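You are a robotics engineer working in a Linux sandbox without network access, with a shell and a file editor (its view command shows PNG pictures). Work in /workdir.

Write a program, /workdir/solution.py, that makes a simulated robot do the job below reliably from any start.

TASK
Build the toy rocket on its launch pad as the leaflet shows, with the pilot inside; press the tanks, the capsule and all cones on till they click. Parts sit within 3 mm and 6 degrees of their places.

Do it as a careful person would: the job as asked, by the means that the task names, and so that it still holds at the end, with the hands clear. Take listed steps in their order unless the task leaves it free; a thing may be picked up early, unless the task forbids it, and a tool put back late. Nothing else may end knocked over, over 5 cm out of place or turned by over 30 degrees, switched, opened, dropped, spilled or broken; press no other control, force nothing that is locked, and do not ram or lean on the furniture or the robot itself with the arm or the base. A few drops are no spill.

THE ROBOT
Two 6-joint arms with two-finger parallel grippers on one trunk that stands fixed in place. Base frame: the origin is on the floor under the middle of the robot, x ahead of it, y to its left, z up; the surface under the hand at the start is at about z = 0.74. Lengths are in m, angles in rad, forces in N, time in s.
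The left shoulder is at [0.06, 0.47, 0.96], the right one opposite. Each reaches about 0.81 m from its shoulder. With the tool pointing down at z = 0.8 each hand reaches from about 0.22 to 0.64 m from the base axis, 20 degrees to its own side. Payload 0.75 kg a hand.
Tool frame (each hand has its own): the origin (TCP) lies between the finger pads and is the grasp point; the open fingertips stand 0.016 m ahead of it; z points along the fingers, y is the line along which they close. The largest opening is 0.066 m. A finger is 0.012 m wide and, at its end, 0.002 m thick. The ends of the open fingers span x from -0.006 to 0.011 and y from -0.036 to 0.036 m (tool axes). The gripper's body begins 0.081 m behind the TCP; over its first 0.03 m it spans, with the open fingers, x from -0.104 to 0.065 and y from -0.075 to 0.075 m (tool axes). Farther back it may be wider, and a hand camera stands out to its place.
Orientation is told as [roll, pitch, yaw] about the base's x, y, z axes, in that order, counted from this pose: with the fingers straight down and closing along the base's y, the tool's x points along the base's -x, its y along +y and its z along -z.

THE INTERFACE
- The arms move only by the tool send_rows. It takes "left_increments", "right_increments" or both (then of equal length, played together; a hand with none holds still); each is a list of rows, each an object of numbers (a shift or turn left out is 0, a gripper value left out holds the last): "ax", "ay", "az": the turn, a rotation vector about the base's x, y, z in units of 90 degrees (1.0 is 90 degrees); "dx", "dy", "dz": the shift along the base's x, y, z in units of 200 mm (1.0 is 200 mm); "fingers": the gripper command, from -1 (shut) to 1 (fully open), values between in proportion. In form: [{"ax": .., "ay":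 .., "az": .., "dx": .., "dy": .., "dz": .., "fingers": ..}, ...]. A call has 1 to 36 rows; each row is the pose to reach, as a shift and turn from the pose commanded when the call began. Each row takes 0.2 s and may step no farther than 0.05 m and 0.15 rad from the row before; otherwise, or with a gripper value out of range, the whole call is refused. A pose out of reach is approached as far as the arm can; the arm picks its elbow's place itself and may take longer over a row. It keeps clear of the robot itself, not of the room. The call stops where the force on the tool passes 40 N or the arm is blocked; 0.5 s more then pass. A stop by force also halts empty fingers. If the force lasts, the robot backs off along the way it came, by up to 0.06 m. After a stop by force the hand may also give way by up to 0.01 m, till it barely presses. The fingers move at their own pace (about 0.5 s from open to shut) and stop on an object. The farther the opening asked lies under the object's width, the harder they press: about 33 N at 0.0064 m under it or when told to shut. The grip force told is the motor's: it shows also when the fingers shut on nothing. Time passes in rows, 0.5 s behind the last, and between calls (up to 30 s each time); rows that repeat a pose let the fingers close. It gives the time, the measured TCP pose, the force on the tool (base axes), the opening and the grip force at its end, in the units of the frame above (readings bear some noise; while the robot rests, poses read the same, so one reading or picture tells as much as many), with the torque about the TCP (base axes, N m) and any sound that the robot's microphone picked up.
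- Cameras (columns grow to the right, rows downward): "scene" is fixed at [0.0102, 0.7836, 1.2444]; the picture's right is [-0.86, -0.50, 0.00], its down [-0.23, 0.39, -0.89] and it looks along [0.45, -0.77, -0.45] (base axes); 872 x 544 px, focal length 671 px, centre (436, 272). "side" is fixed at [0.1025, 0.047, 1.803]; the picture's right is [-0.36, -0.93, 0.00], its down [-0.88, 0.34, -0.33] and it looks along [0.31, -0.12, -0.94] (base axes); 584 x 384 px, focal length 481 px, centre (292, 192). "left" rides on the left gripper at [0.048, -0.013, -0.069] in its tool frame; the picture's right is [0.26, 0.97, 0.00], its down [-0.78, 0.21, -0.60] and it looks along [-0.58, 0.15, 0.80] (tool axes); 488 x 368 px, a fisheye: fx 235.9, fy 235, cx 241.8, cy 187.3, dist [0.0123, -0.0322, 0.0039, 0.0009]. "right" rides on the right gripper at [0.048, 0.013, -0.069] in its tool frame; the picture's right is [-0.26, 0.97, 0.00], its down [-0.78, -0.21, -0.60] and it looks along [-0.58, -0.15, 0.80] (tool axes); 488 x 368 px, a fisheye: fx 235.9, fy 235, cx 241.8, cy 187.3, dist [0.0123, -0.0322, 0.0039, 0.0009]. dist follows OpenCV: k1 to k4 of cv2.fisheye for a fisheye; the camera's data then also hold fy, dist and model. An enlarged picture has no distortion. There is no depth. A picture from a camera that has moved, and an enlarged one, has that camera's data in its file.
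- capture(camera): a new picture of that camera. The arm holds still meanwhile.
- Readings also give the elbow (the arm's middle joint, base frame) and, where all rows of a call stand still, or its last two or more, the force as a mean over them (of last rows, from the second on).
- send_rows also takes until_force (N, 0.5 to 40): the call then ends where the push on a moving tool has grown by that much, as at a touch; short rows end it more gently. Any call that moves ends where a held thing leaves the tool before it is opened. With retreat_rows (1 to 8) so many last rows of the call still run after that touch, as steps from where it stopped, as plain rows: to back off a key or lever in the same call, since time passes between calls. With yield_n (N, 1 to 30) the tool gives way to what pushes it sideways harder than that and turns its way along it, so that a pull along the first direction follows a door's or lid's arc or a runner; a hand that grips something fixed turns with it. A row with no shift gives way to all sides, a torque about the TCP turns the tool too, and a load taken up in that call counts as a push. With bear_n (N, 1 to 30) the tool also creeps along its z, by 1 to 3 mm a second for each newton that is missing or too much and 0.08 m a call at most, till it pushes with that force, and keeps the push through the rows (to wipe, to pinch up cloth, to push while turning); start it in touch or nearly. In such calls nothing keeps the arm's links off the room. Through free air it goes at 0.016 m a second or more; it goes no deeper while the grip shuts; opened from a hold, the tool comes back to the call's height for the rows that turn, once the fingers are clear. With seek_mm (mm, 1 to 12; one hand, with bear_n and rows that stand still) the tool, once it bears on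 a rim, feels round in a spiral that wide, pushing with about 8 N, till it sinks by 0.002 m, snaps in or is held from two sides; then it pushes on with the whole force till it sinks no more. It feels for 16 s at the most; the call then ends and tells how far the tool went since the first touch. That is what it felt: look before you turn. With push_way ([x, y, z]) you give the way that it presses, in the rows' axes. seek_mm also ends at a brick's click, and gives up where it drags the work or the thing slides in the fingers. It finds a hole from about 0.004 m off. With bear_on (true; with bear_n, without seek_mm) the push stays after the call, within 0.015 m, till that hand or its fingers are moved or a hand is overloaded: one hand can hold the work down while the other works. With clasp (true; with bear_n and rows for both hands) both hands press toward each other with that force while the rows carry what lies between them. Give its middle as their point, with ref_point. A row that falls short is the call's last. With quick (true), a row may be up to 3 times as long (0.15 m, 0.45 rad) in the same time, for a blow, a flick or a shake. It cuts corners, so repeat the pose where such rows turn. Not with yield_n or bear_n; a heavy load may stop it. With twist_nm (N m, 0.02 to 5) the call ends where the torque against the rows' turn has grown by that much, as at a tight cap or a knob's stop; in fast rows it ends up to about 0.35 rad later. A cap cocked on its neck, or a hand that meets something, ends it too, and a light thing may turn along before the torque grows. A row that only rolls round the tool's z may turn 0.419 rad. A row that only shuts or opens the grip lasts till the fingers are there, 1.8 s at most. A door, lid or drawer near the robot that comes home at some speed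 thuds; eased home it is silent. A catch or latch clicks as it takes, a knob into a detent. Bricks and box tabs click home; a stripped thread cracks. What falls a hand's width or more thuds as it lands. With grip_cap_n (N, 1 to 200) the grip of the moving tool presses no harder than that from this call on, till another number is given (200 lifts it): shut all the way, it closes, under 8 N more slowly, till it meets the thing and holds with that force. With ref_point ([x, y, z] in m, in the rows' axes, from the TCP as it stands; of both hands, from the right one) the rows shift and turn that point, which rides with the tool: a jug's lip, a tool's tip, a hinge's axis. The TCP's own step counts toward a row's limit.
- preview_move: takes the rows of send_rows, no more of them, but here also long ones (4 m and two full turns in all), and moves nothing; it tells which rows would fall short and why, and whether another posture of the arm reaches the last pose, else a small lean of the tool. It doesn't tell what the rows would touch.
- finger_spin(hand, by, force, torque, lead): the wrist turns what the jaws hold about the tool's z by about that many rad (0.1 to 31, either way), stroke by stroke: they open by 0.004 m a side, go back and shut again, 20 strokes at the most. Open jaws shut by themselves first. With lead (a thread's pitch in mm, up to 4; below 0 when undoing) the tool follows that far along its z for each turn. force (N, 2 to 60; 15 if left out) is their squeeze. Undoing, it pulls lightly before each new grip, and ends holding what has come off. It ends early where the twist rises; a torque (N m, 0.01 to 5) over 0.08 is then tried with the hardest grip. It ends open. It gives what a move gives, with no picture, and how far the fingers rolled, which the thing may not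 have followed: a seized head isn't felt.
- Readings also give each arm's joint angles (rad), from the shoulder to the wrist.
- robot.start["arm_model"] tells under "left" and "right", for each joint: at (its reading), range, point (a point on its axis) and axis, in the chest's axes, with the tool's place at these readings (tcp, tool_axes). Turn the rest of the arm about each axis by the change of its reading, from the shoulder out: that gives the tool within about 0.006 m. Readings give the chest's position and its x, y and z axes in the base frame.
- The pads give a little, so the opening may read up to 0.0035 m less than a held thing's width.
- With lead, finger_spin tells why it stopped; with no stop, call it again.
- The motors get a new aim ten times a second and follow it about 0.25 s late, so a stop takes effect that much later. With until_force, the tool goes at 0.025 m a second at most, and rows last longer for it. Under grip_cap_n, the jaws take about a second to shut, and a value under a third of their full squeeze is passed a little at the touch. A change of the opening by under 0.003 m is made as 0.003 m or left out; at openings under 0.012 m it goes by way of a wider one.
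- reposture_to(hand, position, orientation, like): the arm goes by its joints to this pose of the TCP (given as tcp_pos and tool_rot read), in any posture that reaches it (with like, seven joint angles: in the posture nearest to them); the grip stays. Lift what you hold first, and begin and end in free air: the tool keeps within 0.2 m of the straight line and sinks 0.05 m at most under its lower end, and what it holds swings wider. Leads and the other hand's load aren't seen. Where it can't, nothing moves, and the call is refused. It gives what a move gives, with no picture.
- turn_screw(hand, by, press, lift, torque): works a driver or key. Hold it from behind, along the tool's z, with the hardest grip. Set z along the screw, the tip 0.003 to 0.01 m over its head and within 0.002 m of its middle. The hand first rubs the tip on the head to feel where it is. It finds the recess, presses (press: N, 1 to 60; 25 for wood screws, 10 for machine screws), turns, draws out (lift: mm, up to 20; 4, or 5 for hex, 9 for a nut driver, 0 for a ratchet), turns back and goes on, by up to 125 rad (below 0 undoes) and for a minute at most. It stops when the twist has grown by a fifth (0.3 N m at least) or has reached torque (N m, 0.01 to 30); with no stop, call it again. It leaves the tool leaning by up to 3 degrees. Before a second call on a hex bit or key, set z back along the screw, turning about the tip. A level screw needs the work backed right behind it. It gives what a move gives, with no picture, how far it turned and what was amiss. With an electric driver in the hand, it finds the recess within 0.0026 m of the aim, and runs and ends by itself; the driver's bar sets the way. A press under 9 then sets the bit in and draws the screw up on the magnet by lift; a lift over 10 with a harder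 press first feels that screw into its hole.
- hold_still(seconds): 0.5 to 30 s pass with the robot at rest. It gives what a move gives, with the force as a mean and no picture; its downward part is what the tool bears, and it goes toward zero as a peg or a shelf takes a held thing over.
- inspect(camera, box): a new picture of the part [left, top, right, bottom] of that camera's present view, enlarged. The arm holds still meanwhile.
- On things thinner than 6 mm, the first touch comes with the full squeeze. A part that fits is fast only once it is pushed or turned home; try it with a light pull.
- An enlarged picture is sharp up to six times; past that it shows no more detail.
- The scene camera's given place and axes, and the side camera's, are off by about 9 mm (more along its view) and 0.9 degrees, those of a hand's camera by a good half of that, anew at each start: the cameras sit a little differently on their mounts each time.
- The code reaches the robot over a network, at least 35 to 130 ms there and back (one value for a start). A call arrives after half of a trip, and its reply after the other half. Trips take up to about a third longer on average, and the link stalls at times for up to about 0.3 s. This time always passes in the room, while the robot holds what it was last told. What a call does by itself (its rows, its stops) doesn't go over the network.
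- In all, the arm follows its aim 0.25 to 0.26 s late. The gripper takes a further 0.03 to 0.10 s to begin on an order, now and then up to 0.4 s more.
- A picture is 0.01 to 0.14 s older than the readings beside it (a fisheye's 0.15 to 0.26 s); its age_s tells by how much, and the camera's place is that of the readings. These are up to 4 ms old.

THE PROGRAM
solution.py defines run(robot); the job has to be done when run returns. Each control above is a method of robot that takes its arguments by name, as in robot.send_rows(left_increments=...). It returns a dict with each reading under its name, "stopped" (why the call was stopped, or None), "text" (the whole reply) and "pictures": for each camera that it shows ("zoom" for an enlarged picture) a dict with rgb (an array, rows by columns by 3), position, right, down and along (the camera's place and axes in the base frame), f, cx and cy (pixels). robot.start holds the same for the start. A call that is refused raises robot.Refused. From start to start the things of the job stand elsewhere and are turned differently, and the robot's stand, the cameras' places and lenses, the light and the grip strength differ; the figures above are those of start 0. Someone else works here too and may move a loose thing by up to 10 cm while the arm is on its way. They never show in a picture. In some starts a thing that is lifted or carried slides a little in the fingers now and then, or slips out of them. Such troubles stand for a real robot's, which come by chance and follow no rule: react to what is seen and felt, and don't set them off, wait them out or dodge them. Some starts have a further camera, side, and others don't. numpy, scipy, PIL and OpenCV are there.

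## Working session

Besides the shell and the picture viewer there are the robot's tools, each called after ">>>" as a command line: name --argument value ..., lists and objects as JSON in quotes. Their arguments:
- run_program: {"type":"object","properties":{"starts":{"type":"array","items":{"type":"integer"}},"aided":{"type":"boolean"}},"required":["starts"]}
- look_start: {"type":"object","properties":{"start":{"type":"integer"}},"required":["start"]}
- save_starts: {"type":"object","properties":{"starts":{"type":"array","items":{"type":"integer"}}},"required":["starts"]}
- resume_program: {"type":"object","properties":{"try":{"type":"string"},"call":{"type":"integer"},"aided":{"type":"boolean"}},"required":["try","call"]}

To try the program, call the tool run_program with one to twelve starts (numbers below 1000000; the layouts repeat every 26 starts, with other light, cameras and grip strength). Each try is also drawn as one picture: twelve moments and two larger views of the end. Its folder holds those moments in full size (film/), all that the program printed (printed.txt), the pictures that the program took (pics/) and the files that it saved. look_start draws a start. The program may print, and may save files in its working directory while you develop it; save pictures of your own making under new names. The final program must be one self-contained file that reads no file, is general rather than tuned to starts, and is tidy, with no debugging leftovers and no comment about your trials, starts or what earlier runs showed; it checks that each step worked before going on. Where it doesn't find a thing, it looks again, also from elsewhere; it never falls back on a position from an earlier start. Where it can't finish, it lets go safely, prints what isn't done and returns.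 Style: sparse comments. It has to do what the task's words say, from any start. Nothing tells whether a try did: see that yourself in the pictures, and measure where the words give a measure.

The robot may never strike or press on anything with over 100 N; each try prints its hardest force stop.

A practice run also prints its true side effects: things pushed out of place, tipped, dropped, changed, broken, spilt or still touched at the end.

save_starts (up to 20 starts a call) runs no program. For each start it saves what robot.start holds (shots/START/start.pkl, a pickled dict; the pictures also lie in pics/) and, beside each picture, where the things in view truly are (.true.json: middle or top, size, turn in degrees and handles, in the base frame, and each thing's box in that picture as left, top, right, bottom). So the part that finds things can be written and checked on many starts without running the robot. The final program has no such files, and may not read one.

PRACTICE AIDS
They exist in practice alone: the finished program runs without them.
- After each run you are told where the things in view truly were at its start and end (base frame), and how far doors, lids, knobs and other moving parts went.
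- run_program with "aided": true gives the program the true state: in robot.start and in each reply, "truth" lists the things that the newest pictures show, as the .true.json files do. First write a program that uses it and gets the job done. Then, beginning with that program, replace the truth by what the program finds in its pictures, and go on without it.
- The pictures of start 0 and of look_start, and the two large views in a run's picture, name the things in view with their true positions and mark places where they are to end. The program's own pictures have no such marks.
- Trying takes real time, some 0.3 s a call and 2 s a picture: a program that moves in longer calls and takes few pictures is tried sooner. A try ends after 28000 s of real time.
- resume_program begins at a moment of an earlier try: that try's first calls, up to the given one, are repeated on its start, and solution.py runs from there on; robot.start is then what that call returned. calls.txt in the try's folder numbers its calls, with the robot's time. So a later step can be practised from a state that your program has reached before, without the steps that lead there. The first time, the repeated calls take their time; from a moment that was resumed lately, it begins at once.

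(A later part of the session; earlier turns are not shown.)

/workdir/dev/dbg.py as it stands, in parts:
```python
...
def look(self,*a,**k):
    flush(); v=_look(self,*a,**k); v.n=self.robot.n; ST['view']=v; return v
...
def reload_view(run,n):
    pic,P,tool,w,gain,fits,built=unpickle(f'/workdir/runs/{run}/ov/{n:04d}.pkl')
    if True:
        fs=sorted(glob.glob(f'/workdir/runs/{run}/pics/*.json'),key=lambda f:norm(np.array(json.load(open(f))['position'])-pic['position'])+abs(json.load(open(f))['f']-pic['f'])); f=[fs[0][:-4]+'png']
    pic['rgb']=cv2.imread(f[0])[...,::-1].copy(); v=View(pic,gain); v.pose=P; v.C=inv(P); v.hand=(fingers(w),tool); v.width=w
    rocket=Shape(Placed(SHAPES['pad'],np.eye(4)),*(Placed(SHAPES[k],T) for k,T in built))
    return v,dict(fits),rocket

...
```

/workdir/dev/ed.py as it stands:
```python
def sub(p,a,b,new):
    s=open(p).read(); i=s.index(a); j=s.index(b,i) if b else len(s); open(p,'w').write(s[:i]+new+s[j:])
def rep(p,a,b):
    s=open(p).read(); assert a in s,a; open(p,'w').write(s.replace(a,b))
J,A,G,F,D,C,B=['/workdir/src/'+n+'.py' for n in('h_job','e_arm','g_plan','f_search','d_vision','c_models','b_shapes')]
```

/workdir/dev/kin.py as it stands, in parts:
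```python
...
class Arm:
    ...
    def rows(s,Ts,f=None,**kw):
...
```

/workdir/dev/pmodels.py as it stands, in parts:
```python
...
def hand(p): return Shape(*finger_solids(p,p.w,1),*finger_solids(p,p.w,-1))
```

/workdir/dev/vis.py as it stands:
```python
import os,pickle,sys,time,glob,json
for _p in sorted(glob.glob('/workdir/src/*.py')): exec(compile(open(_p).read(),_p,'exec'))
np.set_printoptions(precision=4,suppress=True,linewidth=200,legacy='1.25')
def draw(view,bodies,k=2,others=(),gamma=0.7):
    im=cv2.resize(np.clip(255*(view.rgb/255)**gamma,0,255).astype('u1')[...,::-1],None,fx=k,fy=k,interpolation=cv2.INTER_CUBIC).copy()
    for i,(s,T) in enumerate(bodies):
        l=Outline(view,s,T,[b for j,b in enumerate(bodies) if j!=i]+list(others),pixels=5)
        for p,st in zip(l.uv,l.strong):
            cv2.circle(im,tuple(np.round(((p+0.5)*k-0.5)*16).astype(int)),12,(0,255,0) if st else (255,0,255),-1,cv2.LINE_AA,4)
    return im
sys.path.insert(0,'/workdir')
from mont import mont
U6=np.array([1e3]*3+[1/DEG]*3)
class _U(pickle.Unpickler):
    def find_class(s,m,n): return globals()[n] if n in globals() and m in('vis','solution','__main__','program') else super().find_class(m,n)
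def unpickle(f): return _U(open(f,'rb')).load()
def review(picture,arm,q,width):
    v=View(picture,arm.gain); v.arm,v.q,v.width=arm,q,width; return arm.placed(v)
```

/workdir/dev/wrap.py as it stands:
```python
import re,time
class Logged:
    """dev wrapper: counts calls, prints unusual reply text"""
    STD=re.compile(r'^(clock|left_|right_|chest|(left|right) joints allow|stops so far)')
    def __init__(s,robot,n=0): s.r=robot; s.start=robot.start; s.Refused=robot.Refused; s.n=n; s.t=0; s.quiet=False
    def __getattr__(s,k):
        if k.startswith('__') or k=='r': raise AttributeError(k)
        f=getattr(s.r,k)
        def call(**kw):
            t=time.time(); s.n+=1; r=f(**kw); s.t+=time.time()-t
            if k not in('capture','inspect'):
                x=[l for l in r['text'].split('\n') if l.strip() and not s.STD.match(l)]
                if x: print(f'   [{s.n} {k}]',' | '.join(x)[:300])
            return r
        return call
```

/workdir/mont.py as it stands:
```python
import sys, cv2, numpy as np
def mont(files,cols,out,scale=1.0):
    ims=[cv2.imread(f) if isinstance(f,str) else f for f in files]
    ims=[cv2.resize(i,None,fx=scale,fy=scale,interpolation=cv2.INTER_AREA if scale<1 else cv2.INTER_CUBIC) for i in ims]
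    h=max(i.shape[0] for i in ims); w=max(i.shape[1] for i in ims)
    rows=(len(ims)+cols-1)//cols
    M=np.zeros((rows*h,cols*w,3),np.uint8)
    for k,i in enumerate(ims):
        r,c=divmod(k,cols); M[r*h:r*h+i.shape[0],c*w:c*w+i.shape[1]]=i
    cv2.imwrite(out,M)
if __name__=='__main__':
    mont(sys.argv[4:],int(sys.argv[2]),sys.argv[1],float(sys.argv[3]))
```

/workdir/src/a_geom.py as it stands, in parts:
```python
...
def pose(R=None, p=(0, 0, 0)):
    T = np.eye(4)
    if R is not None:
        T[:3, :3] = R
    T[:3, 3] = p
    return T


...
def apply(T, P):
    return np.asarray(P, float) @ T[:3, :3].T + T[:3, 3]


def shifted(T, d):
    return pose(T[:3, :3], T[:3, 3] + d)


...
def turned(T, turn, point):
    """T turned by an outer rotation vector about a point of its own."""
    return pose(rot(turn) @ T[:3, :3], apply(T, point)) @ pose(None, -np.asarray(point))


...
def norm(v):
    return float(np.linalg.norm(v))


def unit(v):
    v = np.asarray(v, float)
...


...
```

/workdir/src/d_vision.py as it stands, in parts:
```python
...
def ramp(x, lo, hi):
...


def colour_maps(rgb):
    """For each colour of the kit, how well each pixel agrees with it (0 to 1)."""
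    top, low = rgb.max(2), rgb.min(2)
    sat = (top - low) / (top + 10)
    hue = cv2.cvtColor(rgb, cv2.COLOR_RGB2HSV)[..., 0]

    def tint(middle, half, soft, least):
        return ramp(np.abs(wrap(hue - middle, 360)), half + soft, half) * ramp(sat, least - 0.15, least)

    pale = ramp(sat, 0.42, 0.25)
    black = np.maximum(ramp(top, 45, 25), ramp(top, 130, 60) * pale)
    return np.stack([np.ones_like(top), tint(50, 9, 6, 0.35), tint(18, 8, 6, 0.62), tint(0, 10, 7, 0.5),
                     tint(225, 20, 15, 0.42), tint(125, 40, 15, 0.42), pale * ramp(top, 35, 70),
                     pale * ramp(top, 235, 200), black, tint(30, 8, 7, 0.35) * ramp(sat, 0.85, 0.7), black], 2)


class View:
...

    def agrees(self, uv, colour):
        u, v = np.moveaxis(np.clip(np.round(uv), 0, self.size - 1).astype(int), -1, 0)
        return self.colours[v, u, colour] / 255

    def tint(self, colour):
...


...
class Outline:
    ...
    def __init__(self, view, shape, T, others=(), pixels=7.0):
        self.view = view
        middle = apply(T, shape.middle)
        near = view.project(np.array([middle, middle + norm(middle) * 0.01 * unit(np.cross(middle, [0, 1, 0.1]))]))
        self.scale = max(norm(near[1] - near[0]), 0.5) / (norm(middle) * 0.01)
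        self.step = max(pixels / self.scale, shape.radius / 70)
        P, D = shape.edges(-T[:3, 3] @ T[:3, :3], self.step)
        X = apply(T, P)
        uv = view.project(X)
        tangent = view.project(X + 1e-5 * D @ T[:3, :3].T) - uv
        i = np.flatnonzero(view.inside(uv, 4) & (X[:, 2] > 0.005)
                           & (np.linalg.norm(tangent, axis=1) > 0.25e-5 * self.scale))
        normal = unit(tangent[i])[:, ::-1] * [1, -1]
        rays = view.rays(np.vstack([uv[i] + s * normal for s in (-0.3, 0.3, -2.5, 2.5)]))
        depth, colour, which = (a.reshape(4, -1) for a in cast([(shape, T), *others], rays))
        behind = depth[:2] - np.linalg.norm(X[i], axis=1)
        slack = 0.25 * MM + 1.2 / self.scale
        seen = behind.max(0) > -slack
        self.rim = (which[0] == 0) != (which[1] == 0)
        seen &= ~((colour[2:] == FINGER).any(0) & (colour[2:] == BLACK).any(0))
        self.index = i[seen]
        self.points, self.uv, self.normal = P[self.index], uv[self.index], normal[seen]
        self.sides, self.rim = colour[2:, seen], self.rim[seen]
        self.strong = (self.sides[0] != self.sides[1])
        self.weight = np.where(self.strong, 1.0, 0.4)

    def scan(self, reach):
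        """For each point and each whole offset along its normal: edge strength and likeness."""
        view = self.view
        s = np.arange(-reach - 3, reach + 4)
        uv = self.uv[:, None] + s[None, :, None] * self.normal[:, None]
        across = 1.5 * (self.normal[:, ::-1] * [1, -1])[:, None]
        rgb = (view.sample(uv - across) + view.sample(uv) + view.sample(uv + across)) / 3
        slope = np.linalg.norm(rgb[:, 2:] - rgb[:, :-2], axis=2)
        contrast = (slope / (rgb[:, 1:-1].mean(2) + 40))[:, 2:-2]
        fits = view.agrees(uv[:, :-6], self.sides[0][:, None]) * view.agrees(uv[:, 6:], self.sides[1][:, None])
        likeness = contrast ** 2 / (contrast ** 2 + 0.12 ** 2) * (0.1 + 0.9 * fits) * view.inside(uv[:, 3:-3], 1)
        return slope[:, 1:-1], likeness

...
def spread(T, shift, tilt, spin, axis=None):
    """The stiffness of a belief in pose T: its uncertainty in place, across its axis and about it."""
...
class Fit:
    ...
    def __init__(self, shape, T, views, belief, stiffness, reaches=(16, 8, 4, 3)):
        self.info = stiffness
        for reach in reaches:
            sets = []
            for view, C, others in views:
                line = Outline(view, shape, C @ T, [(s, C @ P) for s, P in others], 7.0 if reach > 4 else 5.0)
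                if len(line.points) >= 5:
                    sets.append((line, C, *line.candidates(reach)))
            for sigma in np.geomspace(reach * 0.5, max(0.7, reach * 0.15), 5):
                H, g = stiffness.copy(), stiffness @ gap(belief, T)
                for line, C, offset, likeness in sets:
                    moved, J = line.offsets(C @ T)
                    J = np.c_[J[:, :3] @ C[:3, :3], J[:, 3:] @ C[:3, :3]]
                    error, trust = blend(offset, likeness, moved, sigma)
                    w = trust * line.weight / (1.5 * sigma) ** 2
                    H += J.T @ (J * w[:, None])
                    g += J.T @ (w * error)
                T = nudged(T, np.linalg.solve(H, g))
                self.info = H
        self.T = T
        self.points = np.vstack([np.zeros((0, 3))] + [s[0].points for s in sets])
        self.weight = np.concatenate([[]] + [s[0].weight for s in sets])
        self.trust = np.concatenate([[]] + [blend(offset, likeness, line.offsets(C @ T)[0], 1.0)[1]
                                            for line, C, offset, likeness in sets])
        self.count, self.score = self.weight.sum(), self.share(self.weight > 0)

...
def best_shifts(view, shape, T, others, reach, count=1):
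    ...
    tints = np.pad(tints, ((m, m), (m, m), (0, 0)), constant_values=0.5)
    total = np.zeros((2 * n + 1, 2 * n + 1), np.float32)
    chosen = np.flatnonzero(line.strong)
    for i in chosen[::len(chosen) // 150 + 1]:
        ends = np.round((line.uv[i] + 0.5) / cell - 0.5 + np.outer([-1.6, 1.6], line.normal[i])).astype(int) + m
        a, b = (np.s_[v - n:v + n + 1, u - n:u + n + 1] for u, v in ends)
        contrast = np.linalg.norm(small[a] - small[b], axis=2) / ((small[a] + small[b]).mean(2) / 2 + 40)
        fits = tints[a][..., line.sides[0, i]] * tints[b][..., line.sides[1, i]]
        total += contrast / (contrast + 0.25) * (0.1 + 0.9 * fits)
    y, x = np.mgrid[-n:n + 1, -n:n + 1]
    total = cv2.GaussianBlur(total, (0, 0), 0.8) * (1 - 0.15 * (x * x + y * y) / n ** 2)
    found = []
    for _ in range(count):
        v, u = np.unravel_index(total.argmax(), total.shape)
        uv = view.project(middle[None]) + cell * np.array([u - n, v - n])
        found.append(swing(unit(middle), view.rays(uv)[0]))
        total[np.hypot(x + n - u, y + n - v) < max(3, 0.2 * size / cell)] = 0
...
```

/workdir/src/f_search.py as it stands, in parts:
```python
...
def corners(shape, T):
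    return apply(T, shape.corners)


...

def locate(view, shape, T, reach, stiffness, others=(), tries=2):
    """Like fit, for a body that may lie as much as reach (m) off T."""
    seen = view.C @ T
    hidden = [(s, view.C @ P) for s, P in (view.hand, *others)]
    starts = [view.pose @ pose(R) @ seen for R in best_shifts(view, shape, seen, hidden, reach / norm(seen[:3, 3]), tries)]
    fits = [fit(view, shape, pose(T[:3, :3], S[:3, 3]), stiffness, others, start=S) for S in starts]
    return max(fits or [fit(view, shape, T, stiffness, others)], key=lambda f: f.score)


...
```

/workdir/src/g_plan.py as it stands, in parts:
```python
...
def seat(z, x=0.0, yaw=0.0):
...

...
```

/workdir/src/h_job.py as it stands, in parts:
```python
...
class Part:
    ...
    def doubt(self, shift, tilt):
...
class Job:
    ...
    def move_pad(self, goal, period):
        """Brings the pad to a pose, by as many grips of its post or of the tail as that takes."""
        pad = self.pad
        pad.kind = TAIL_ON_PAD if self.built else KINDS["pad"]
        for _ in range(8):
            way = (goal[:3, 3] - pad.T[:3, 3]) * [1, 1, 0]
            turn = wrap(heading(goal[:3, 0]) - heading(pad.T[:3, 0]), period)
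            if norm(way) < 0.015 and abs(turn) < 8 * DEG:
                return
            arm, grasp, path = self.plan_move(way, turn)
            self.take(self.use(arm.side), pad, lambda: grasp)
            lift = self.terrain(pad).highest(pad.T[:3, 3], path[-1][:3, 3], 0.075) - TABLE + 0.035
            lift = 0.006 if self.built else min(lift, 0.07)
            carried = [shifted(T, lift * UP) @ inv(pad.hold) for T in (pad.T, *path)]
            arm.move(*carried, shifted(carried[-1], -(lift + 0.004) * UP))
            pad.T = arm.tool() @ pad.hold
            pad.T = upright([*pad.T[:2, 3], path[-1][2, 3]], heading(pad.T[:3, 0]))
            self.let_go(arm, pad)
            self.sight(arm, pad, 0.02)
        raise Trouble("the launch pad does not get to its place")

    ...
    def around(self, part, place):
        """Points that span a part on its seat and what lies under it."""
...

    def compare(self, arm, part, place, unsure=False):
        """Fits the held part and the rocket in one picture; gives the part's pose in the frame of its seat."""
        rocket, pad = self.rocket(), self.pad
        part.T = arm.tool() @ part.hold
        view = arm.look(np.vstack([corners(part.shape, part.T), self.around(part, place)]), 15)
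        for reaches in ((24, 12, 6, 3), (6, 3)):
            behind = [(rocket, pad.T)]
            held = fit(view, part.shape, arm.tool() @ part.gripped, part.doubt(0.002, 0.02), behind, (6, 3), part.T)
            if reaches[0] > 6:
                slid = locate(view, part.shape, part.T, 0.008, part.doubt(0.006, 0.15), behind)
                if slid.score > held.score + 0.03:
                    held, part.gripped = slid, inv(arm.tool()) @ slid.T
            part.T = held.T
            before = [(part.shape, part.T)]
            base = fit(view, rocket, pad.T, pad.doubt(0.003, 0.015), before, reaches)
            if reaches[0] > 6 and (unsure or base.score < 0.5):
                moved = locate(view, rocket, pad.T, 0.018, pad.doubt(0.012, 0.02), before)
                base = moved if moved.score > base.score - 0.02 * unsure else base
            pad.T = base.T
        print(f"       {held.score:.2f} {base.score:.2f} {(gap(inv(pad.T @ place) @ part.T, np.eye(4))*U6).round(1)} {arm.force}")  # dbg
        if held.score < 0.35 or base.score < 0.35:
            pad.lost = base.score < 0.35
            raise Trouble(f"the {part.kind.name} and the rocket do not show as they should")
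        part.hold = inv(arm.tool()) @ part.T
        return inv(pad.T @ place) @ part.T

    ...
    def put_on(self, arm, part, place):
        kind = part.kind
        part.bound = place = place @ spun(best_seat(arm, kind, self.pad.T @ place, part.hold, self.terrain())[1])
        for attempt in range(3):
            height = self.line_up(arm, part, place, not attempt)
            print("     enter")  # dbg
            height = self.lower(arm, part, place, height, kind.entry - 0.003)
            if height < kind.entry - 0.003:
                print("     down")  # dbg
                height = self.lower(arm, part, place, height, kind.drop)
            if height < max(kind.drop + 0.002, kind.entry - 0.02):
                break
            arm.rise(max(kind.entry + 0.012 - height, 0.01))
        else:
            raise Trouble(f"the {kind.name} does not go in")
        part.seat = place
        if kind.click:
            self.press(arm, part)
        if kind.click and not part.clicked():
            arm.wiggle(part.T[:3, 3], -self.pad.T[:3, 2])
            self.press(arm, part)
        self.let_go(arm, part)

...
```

View /workdir/v/a.png

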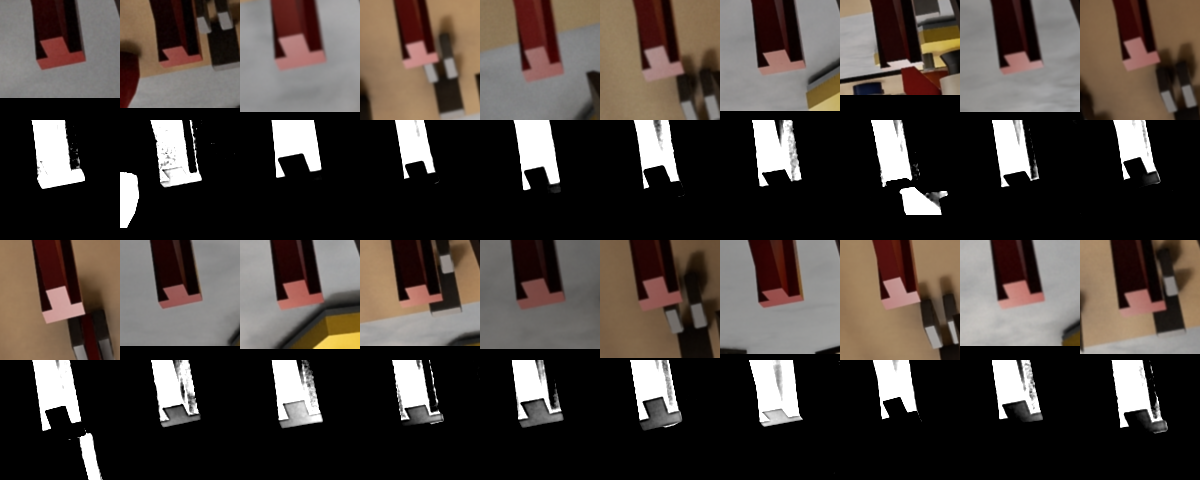

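```bash
cd /workdir/dev && cp -r ../src /workdir/dev/src_027 && cat > /tmp/e2.py <<'EOF'
from ed import *
rep(D,'''    return np.stack([np.ones_like(top), tint(50, 9, 6, 0.35), tint(18, 8, 6, 0.62), tint(0, 10, 7, 0.5),
''','''    red = np.maximum(tint(0, 10, 7, 0.5), tint(2, 9, 4, 0.24) * ramp(top, 80, 120))
    return np.stack([np.ones_like(top), tint(50, 9, 6, 0.35), tint(18, 8, 6, 0.62), red,
''')
rep(D,'''    def agrees(self, uv, colour):
        u, v = np.moveaxis(np.clip(np.round(uv), 0, self.size - 1).astype(int), -1, 0)
        return self.colours[v, u, colour] / 255
''','''    def agrees(self, uv, colour, beside):
        """How well these pixels show a colour; the unknown background is taken to differ from a hue beside it."""
        u, v = np.moveaxis(np.clip(np.round(uv), 0, self.size - 1).astype(int), -1, 0)
        behind = (colour == NOTHING) & (beside <= GREEN)
        return self.colours[v, u, colour] / 255 - 0.7 * behind * self.colours[v, u, beside] / 255
''')
rep(D,'''        fits = view.agrees(uv[:, :-6], self.sides[0][:, None]) * view.agrees(uv[:, 6:], self.sides[1][:, None])
''','''        a, b = self.sides[..., None]
        fits = view.agrees(uv[:, :-6], a, b) * view.agrees(uv[:, 6:], b, a)
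''')
rep(D,'''        self.weight = np.where(self.strong, 1.0, 0.4)
''','''        self.weight = np.where(self.strong, 1.0, 0.4)
        alike = (self.normal @ self.normal.T) ** 2 @ self.weight / max(self.weight.sum(), 1)
        self.weight *= np.clip(0.5 / (alike + 1e-6), 0, 4)
''')
rep(D,'''        total += contrast / (contrast + 0.25) * (0.1 + 0.9 * fits)''','''        total += line.weight[i] * contrast / (contrast + 0.25) * (0.1 + 0.9 * fits)''')
EOF
PYTHONPATH=. python /tmp/e2.py; grep -n "agrees" ../src/*.py; sed -n 50,190p ../src/f_search.py
```

```text
../src/d_vision.py:9:    """For each colour of the kit, how well each pixel agrees with it (0 to 1)."""
../src/d_vision.py:66:    def agrees(self, uv, colour, beside):
../src/d_vision.py:127:        fits = view.agrees(uv[:, :-6], a, b) * view.agrees(uv[:, 6:], b, a)
    """The bare pad near T, however it is turned: one fit for each way that its pegs may lie."""
    pad = SHAPES["pad"]
    guesses = [T @ spun(k * 15 * DEG) for k in range(4)]
    T = max((locate(view, pad, S, 0.025, spread(S, 0.02, 0.04, 0.15), (), 1) for S in guesses), key=lambda f: f.score).T
    return [fit(view, pad, T @ spun(k * 60 * DEG), spread(T, 0.01, 0.04, 0.05)) for k in range(3)]


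def find_fingers(arm, views):
    """Finds the open fingertips in the camera's frame. Only they stay dark in all the views."""
    view = View({**views[0].picture, "rgb": np.max([v.picture["rgb"] for v in views], 0)}, arm.gain)
    shape, T = fingers(views[0].width), inv(arm.mount)
    sight, fits = unit(apply(T, FINGERTIP)), []
    for depth in np.arange(-15, 16, 5) * MM:
        S = shifted(T, depth * sight)
        for R in best_shifts(view, shape, S, [], 0.2):
            start = shifted(S, (R - np.eye(3)) @ apply(S, FINGERTIP))
            fits.append(Fit(shape, start, [(view, np.eye(4), [])], T, spread(T, 0.008, 0.007, 0.007), (16, 8, 4, 3)))

    def both(f):
        return min(f.share((f.points[:, 2] > -0.02) & (side * f.points[:, 1] > 0) & (f.weight == 1)) for side in (-1, 1))

    best = max(fits, key=both)
    if both(best) < 0.4:
        raise Trouble(f"the {arm.side} camera does not show its fingers")
    arm.seen_tip = apply(best.T, FINGERTIP)
    arm.flaws[6:9] -= arm.tip_offset(arm.flaws)
    return best


def finger_mask(view):
    """The pixels that the hand's own fingers may cover."""
    v, u = np.mgrid[2:view.size[1]:4, 2:view.size[0]:4]
    shape, T = view.hand
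    depth = cast([(shape, view.C @ T)], view.rays(np.c_[u.ravel(), v.ravel()]))[0].reshape(u.shape)
    mask = cv2.dilate(np.isfinite(depth).astype(np.uint8), np.ones((3, 3)))
    return cv2.resize(mask, tuple(view.size), interpolation=cv2.INTER_NEAREST) > 0


class Survey:
    """Whole pictures taken from several sides, read on a grid that lies over the table."""

    LOW, STEP, CELL, SIZE = np.array([0.0, -0.765]), 0.003, 15, (315, 510)

    def __init__(self, views):
        self.views = views
        v, u = np.mgrid[:views[0].size[1], :views[0].size[0]]
        self.clear = [view.inside(np.dstack([u, v]), 3) & ~finger_mask(view) for view in views]

    @classmethod
    def point(cls, i, j, z):
        return np.stack(np.broadcast_arrays(cls.LOW[0] + cls.STEP * i, cls.LOW[1] + cls.STEP * j, z), -1)

    @classmethod
    def grid(cls, z):
        return cls.point(*np.indices(cls.SIZE), z)

    @classmethod
    def index(cls, P):
        ij = np.round((np.asarray(P)[..., :2] - cls.LOW) / cls.STEP).astype(int)
        return tuple(np.moveaxis(np.clip(ij, 0, np.array(cls.SIZE) - 1), -1, 0))

    def pixels(self, k, uv):
        u, v = np.moveaxis(np.clip(np.round(uv), 0, self.views[k].size - 1).astype(int), -1, 0)
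        return v, u

    def tinted(self, colour, z, slack=1):
        """For each grid point at height z, the share of the views seeing it that show this colour there."""
        P, shown, seen = self.grid(z).reshape(-1, 3), 0.0, 0.0
        for k, view in enumerate(self.views):
            X = apply(view.C, P)
            at = self.pixels(k, view.project(X))
            clear = self.clear[k][at] & (np.linalg.norm(X, axis=1) < 0.55)
            tint = cv2.dilate(view.tint(colour) * self.clear[k], np.ones((slack, slack)))
            shown, seen = shown + tint[at] * clear, seen + clear
        return (shown / np.maximum(seen, 1.5)).reshape(self.SIZE)

    def match(self, k, shape, T, shifts):
        """How well the outline at T, moved by each shift, meets edges of its colours in view k; how much is seen."""
        view = self.views[k]
        line = Outline(view, shape, view.C @ T, (), 4.0)
        i = np.flatnonzero(line.strong)
        if len(i) < 10:
            return 0.0, 0.0
        i = i[np.linspace(0, len(i) - 1, min(len(i), 48)).astype(int)]
        uv = view.project(apply(view.C, (apply(T, line.points[i]) + shifts[:, None]).reshape(-1, 3)))
        a, b = (self.pixels(k, uv.reshape(len(shifts), -1, 2) + s * line.normal[i]) for s in (-2.0, 2.0))
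        contrast = np.linalg.norm(view.rgb[a] - view.rgb[b], axis=2) / ((view.rgb[a] + view.rgb[b]).mean(2) / 2 + 40)
        fits = view.colours[(*a, line.sides[0, i])] / 255 ** 2 * view.colours[(*b, line.sides[1, i])]
        clear = self.clear[k][a] & self.clear[k][b]
        return (contrast / (contrast + 0.2) * fits * clear).mean(1), clear.mean(1)

    def find(self, shape, colour, stances, region, count):
        """The likeliest poses at so many spots within a region of the grid. Stances are poses about the origin."""
        n, found = self.CELL, []

        def cells(grid):
            return grid.reshape(-1, n, self.SIZE[1] // n, n).max((1, 3))

        height = apply(stances[0], shape.middle)[2]
        likely = cells(cv2.dilate(self.tinted(colour, TABLE + height, 7), np.ones((7, 7))) * region) > 0.5
        shifts = self.point(*np.mgrid[:n, :n], 0.0).reshape(-1, 3) - self.point(n // 2, n // 2, 0.0)
        for stance in stances:
            score, seen = np.zeros((2, len(self.views), *self.SIZE), np.float32)
            for i, j in np.argwhere(likely) * n:
                T = shifted(stance, self.point(i + n // 2, j + n // 2, TABLE + 0.004))
                for k in range(len(self.views)):
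                    for grid, value in zip((score, seen), self.match(k, shape, T, shifts)):
                        grid[k, i:i + n, j:j + n] = np.resize(value, (n, n))
            score, seen = (sum(cv2.dilate(g, np.ones((3, 3))) + g for g in grids) for grids in (score, seen))
            total = score / (seen + 1) * region
            likely &= cells(total) >= np.sort(cells(total), None)[-6 * count]
            for _ in range(count):
                i, j = np.unravel_index(total.argmax(), total.shape)
                found.append((float(total[i, j]), shifted(stance, self.point(i, j, TABLE + 0.005))))
                total[max(i - 6, 0):i + 7, max(j - 6, 0):j + 7] = 0
        poses = []
        for score, T in sorted(found, key=lambda f: -f[0]):
            if score > 0.15 and all(norm(apply(T, shape.middle) - apply(S, shape.middle)) > 0.021 for S in poses):
                poses.append(T)
        return poses[:count]


def find_notch(grey, region):
    """The corner of the cut-out at the table's far left, in which a higher bench stands."""
    template = np.zeros((81, 81), np.float32)
    template[34:, 34:], template[40:, 40:], template[46:, 46:] = 1, -1, 0
    score = cv2.filter2D(np.float32(grey - 0.5), -1, template / np.abs(template).sum()) * region
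    if score.max() < 0.15:
        raise Trouble("the table's far left corner does not show")
    return Survey.point(*np.unravel_index(score.argmax(), score.shape), 0.0)[:2] - Survey.STEP / 2
```

```bash
cd /workdir/dev && cat > /tmp/e3.py <<'EOF'
from ed import *
rep(D,"np.clip(0.5 / (alike + 1e-6), 0, 4)","np.clip(0.5 / (alike + 1e-6), 1, 4)")
rep(D,'''        self.weight = np.concatenate([[]] + [s[0].weight for s in sets])
''','''        self.weight = np.concatenate([[]] + [s[0].weight for s in sets])
        self.strong = np.concatenate([[]] + [s[0].strong for s in sets]) > 0
''')
rep(F,"(f.weight == 1)","f.strong")
EOF
PYTHONPATH=. python /tmp/e3.py; sed -i "s#sorted(glob.glob('/workdir/src/\*.py'))#sorted(glob.glob(os.environ.get('SRC','/workdir/src')+'/*.py'))#" vis.py
cat > t_sight.py <<'EOF'
from dbg import *
fit0=vis.fit.__globals__['_fit']; vis.fit=fit0
kind=sys.argv[2]; rng=np.random.default_rng(0); rows=[]
for d in sorted(glob.glob(f'/workdir/runs/{sys.argv[1]}*')):
    run=os.path.basename(d)
    for p in sorted(glob.glob(d+'/ov/*.pkl')):
        n=int(p[-8:-4])
        if n<40: continue
        rec=unpickle(p); fits=dict(rec[5])
        if list(fits)!=[kind]: continue
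        v,f,_=reload_view(run,n); T0=f[kind]; S=SHAPES[kind]
        if kind=='fin':
            ray=unit(apply(T0,S.middle)-v.pose[:3,3]); T0=shifted(T0,ray*(0.746-T0[2,3])/ray[2])
        out=[]
        for k in range(4):
            T=shifted(T0,rng.normal(size=3)*[0.004,0.004,0.003]); reach=0.02
            r=locate(v,S,T,reach,spread(T,reach/2,0.01,0.01 if KINDS[kind].round else 5*reach))
            out.append([r.score,*((r.T@[*KINDS[kind].grip,1])[:3]-apply(T0,KINDS[kind].grip))*1e3])
        out=np.array(out); rows.append(out)
R=np.array(rows); best=R[np.arange(len(R)),R[:,:,0].argmax(1)]
dev=np.linalg.norm(R[:,:,1:]-best[:,None,1:],axis=2)
print(kind,len(R),'score',np.percentile(best[:,0],[0,10,50]).round(2),'dz',np.percentile(best[:,3],[0,10,50,90,100]).round(1),'dev>1.5:',(dev>1.5).mean().round(3),'>3:',(dev>3).mean().round(3))
EOF
(SRC=/workdir/dev/src_027 python t_sight.py 027 fin &  python t_sight.py 027 fin; wait)
```

```text
fin 110 score [0.51 0.55 0.61] dz [-9.5 -4.4 -0.4  1.3 15.1] dev>1.5: 0.293 >3: 0.198
fin 110 score [0.46 0.57 0.65] dz [-4.4 -0.7  0.4  1.7  4.2] dev>1.5: 0.116 >3: 0.041
```

```bash
cd /workdir/dev && cat > /tmp/e4.py <<'EOF'
from ed import *
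rep(F,'''    return max(fits or [fit(view, shape, T, stiffness, others)], key=lambda f: f.score)
''','''    best = max(fits or [fit(view, shape, T, stiffness, others)], key=lambda f: f.score)
    if tries > 1:
        ray = unit(apply(best.T, shape.middle) - view.pose[:3, 3])
        best = bettered(view, shape, best, np.outer([-1, 1], min(reach, 0.005) * ray), stiffness, others)
    return best
''')
rep(F,'''def locate(''','''def bettered(view, shape, found, shifts, stiffness, others):
    """The best of the fits that start at these shifts from a found one, if it is clearly better."""
    best = max((fit(view, shape, shifted(found.T, d), stiffness, others, (12, 6, 3)) for d in shifts), key=lambda f: f.score)
    return best if best.score > found.score + 0.015 else found


def locate(''')
EOF
PYTHONPATH=. python /tmp/e4.py; python t_sight.py 027 fin & python t_sight.py 026 fin; wait
```

```text
fin 110 score [0.49 0.57 0.65] dz [-2.5 -0.7  0.4  1.7  4.3] dev>1.5: 0.032 >3: 0.018
fin 128 score [0.47 0.57 0.66] dz [-6.4 -1.7 -0.2  1.9  3.8] dev>1.5: 0.043 >3: 0.039
```

```bash
cd /workdir/dev && (for k in bell tail fuel booster yoke cone oxygen adapter capsule pilot nose; do SRC=/workdir/dev/src_027 python t_sight.py 027 $k; done > /tmp/old.txt & for k in bell tail fuel booster yoke cone oxygen adapter capsule pilot nose; do python t_sight.py 027 $k; done > /tmp/new.txt; wait); paste -d'\n' /tmp/old.txt /tmp/new.txt
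```

```text
bell 28 score [0.63 0.64 0.72] dz [-0. -0.  0.  0.  0.] dev>1.5: 0.125 >3: 0.098
bell 28 score [0.63 0.64 0.72] dz [-0. -0. -0.  0.  0.] dev>1.5: 0.054 >3: 0.054
tail 23 score [0.62 0.64 0.73] dz [-0. -0.  0.  0.  0.] dev>1.5: 0.12 >3: 0.109
tail 23 score [0.63 0.64 0.73] dz [-0. -0. -0.  0.  0.] dev>1.5: 0.065 >3: 0.065
fuel 20 score [0.7  0.76 0.8 ] dz [-0.  0.  0.  0.  0.] dev>1.5: 0.05 >3: 0.038
fuel 20 score [0.66 0.72 0.77] dz [-0. -0.  0.  0.  0.] dev>1.5: 0.0 >3: 0.0
booster 44 score [0.65 0.71 0.75] dz [-0.1 -0.  -0.   0.   0. ] dev>1.5: 0.0 >3: 0.0
booster 44 score [0.65 0.72 0.75] dz [-0.  -0.   0.   0.1  0.1] dev>1.5: 0.0 >3: 0.0
yoke 21 score [0.59 0.64 0.72] dz [-0.3 -0.1 -0.   0.   0. ] dev>1.5: 0.036 >3: 0.036
yoke 21 score [0.59 0.64 0.72] dz [-0.3 -0.  -0.   0.   0. ] dev>1.5: 0.0 >3: 0.0
cone 49 score [0.54 0.61 0.74] dz [-0.3 -0.1  0.   0.   0.1] dev>1.5: 0.015 >3: 0.0
cone 49 score [0.57 0.64 0.75] dz [-0.3 -0.1  0.   0.1  0.3] dev>1.5: 0.0 >3: 0.0
oxygen 21 score [0.64 0.68 0.71] dz [-0. -0. -0.  0.  0.] dev>1.5: 0.0 >3: 0.0
oxygen 21 score [0.64 0.68 0.71] dz [-0. -0.  0.  0.  0.] dev>1.5: 0.0 >3: 0.0
adapter 19 score [0.63 0.66 0.71] dz [-0. -0.  0.  0.  0.] dev>1.5: 0.066 >3: 0.053
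adapter 19 score [0.63 0.67 0.71] dz [-0. -0.  0.  0.  0.] dev>1.5: 0.0 >3: 0.0
capsule 17 score [0.55 0.6  0.63] dz [-0. -0. -0.  0.  0.] dev>1.5: 0.044 >3: 0.015
capsule 17 score [0.55 0.59 0.62] dz [-0. -0.  0.  0.  0.] dev>1.5: 0.0 >3: 0.0
pilot 27 score [0.62 0.65 0.71] dz [-0.2 -0.1 -0.   0.   0.1] dev>1.5: 0.0 >3: 0.0
pilot 27 score [0.62 0.65 0.71] dz [-0.2 -0.1 -0.   0.   0.1] dev>1.5: 0.0 >3: 0.0
nose 19 score [0.62 0.66 0.7 ] dz [-0.1 -0.1 -0.   0.   0. ] dev>1.5: 0.066 >3: 0.066
nose 19 score [0.62 0.65 0.7 ] dz [-0.1 -0.1 -0.   0.   0. ] dev>1.5: 0.013 >3: 0.013
```

```bash
cd /workdir/dev && cat > /tmp/e5.py <<'EOF'
from ed import *
sub(J,'''    def compare(self''','''        print(f"       {held.score''','''    def slide(self, view, part, held, behind, unsure):
        """The fit of a held part that allows for its having slid in the fingers, if that is clearly better."""
        loose, tool = part.doubt(0.006, 0.15), part.arm.tool()
        slid = locate(view, part.shape, part.T, 0.008, loose, behind)
        if unsure:
            across = unit(np.cross(tool[:3, 1], UP))
            shifts = [(x * across - z * UP) * MM for x in (-5, 0, 5) for z in range(0, 17, 4)]
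            slid = max(slid, bettered(view, part.shape, part.T, held, shifts, loose, behind), key=lambda f: f.score)
        if slid.score < held.score + 0.03:
            return held
        part.gripped = inv(tool) @ slid.T
        return slid

    def compare(self, arm, part, place, unsure=False):
        """Fits the held part and the rocket in one picture; gives the part's pose in the frame of its seat."""
        rocket, pad = self.rocket(), self.pad
        part.T = arm.tool() @ part.hold
        view = arm.look(np.vstack([corners(part.shape, part.T), self.around(part, place)]), 15)
        for first in (True, False):
            behind = [(rocket, pad.T)]
            held = fit(view, part.shape, arm.tool() @ part.gripped, part.doubt(0.002, 0.02), behind, (6, 3), part.T)
            if first:
                held = self.slide(view, part, held, behind, unsure)
            part.T = held.T
            before = [(part.shape, part.T)]
            base = fit(view, rocket, pad.T, pad.doubt(0.003, 0.015), before, (24, 12, 6, 3) if first else (6, 3))
            if first and (unsure or base.score < 0.5):
                moved = locate(view, rocket, pad.T, 0.018, pad.doubt(0.012, 0.02), before)
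                base = moved if moved.score > base.score - 0.02 * unsure else base
            pad.T = base.T
''')
rep(F,'def bettered(view, shape, found, shifts,','def bettered(view, shape, T, found, shifts,')
rep(F,'''"""The best of the fits that start at these shifts from a found one, if it is clearly better."""
    best = max((fit(view, shape, shifted(found.T, d),''','''"""The best of the fits that start at these shifts from T, if it is clearly better than the one found."""
    best = max((fit(view, shape, shifted(T, d),''')
rep(F,'bettered(view, shape, best, np','bettered(view, shape, best.T, best, np')
EOF
PYTHONPATH=. python /tmp/e5.py
cat > t_slide.py <<'EOF'
from dbg import *
fit0=vis.fit.__globals__['_fit']; vis.fit=fit0
rng=np.random.default_rng(0)
class FakeArm:
    def tool(s): return s.T
for kind in sys.argv[2].split(','):
  rows=[]; t0=time.time()
  for d in sorted(glob.glob(f'/workdir/runs/{sys.argv[1]}*')):
    run=os.path.basename(d); prev=None
    for p in sorted(glob.glob(d+'/ov/*.pkl')):
        n=int(p[-8:-4])
        if n<40: continue
        rec=unpickle(p); fits=dict(rec[5])
        if list(fits)==[kind]: prev=(rec[2],fits[kind]); continue
        if kind not in fits or prev is None: continue
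        v,f,rocket=reload_view(run,n); K=KINDS[kind]; hold=inv(prev[0])@prev[1]; prev=None
        hold=shifted(hold,[0,-apply(hold,K.grip)[1],0]); arm=FakeArm(); arm.T=v.hand[1]; behind=[(rocket,f['rocket'])]
        out=[]
        for k in range(4):
            T=arm.T@hold
            if k: T=shifted(turned(T,arm.T[:3,1]*rng.normal()*4*DEG,K.grip),rng.uniform(2,12)*MM*UP+unit(np.cross(arm.T[:3,1],UP))*rng.normal()*2*MM)
            part=Part(K,T); part.arm=arm; part.gripped=inv(arm.T)@T
            for rep in range(2):
                held=fit(v,K.shape,arm.T@part.gripped,part.doubt(0.002,0.02),behind,(6,3),part.T)
                held=Job.slide(None,v,part,held,behind,True); part.T=held.T
            out.append([held.score,*apply(held.T,[0,0,0.02*(kind=='fin')])*1e3])
            if k==0:
                g=gap(inv(arm.T@hold@pose(None,K.grip))@held.T@pose(None,K.grip),np.eye(4))*U6
                if norm(g[:3])>2.5: print('   slid',run,n,kind,round(held.score,2),g.round(1))
        rows.append(out)
  R=np.array(rows); best=R[np.arange(len(R)),R[:,:,0].argmax(1)]
  dev=np.linalg.norm(R[:,:,1:]-best[:,None,1:],axis=2)
  print(kind,len(R),'score',np.percentile(best[:,0],[0,10,50]).round(2),'dev0>1.5',(dev[:,0]>1.5).sum(),'dev>1.5:',(dev[:,1:]>1.5).mean().round(3),'>3:',(dev[:,1:]>3).mean().round(3),'t',round((time.time()-t0)/len(R)/8,2),flush=True)
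EOF
(timeout 560 python t_slide.py 027 fin,bell,tail,fuel,yoke > /tmp/a.txt & timeout 560 python t_slide.py 027 booster,cone,oxygen,adapter,capsule,pilot,nose > /tmp/b.txt; wait); cat /tmp/a.txt /tmp/b.txt
```

```text
   slid 027_start0 254 fin 0.64 [ 0.3  0.3  5.  -1.  -3.4 -0.5]
   slid 027_start10 197 fin 0.62 [ 4.   0.2  6.5  0.6  2.8 -0.5]
   slid 027_start10 235 fin 0.72 [ 2.1  0.2  2.7 -0.2  2.1  0.1]
   slid 027_start12 126 fin 0.63 [1.4 0.9 2.4 1.  1.3 0.3]
   slid 027_start12 224 fin 0.79 [-1.9  1.4  2.4  0.2 -4.4  0.4]
   slid 027_start12 252 fin 0.71 [3.8 0.4 7.2 1.1 0.4 0.1]
   slid 027_start24 237 fin 0.66 [ 2.3  0.3  3.5  0.7  0.9 -0.2]
   slid 027_start3 120 fin 0.68 [ 1.7  0.1  5.3 -0.1 -1.  -0.4]
   slid 027_start3 154 fin 0.74 [-0.5  0.1 -3.1 -0.6  4.  -0.1]
   slid 027_start5 206 fin 0.66 [ 2.   0.2  2.4  0.3  1.1 -0.2]
   slid 027_start7 238 fin 0.79 [ 1.7  1.   3.4 -0.2  0.6 -0.8]
   slid 027_start9 233 fin 0.65 [  0.9   0.2 -11.8   0.    6.   -0.2]
fin 40 score [0.6  0.64 0.69] dev0>1.5 3 dev>1.5: 0.117 >3: 0.05 t 0.34
bell 10 score [0.71 0.72 0.76] dev0>1.5 0 dev>1.5: 0.0 >3: 0.0 t 0.35
tail 10 score [0.57 0.6  0.66] dev0>1.5 0 dev>1.5: 0.0 >3: 0.0 t 1.23
fuel 8 score [0.71 0.72 0.74] dev0>1.5 0 dev>1.5: 0.0 >3: 0.0 t 0.42
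yoke 8 score [0.78 0.79 0.8 ] dev0>1.5 0 dev>1.5: 0.042 >3: 0.042 t 0.55
booster 16 score [0.67 0.72 0.75] dev0>1.5 0 dev>1.5: 0.0 >3: 0.0 t 0.44
cone 16 score [0.69 0.71 0.74] dev0>1.5 0 dev>1.5: 0.0 >3: 0.0 t 0.28
oxygen 8 score [0.71 0.71 0.74] dev0>1.5 0 dev>1.5: 0.0 >3: 0.0 t 0.54
adapter 8 score [0.77 0.78 0.79] dev0>1.5 0 dev>1.5: 0.0 >3: 0.0 t 0.56
capsule 8 score [0.57 0.61 0.67] dev0>1.5 0 dev>1.5: 0.0 >3: 0.0 t 0.66
pilot 8 score [0.72 0.72 0.74] dev0>1.5 0 dev>1.5: 0.0 >3: 0.0 t 0.47
nose 8 score [0.72 0.72 0.74] dev0>1.5 0 dev>1.5: 0.0 >3: 0.0 t 0.31
```

```bash
cd /workdir/dev && cat > /tmp/e6.py <<'EOF'
from ed import *
sub(J,'''        slid = locate(view, part.shape, part.T, 0.008, loose, behind)''','''        if slid.score < held.score + 0.03''','''        across = unit(np.cross(tool[:3, 1], UP))
        shifts = [(x * across - z * UP) * MM for x in (-5, 0, 5) for z in range(0, 17, 4)]
        slid = bettered(view, part.shape, part.T, held, shifts, loose, behind) if unsure else held
        slid = max(slid, locate(view, part.shape, slid.T, 0.008, loose, behind), key=lambda f: f.score)
''')
rep(J,"if height < max(kind.drop + 0.002, kind.entry - 0.02):","if height < max(kind.drop + 0.002, kind.entry - (0.006 if attempt else 0.02)):")
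rep(J,"if norm(way) < 0.015 and abs(turn) < 8 * DEG:","if norm(way) < (0.03 if self.built else 0.02) and abs(turn) < 9 * DEG:")
EOF
PYTHONPATH=. python /tmp/e6.py; (timeout 560 python t_slide.py 027 fin | grep -v slid > /tmp/a.txt & timeout 560 python t_s2.py 0 1 2 3 4 5 6 7 8 > /tmp/b.txt 2>&1; wait); cat /tmp/a.txt; tail -30 /tmp/b.txt | cut -c1-200
```

```text
fin 40 score [0.6  0.64 0.69] dev0>1.5 4 dev>1.5: 0.1 >3: 0.033 t 0.36
0 [] 24
1 [] 26
2 [] 24
3 [] 25
4 [] 25
5 [] 27
6 [] 25
7 [] 26
8 [] 26
```

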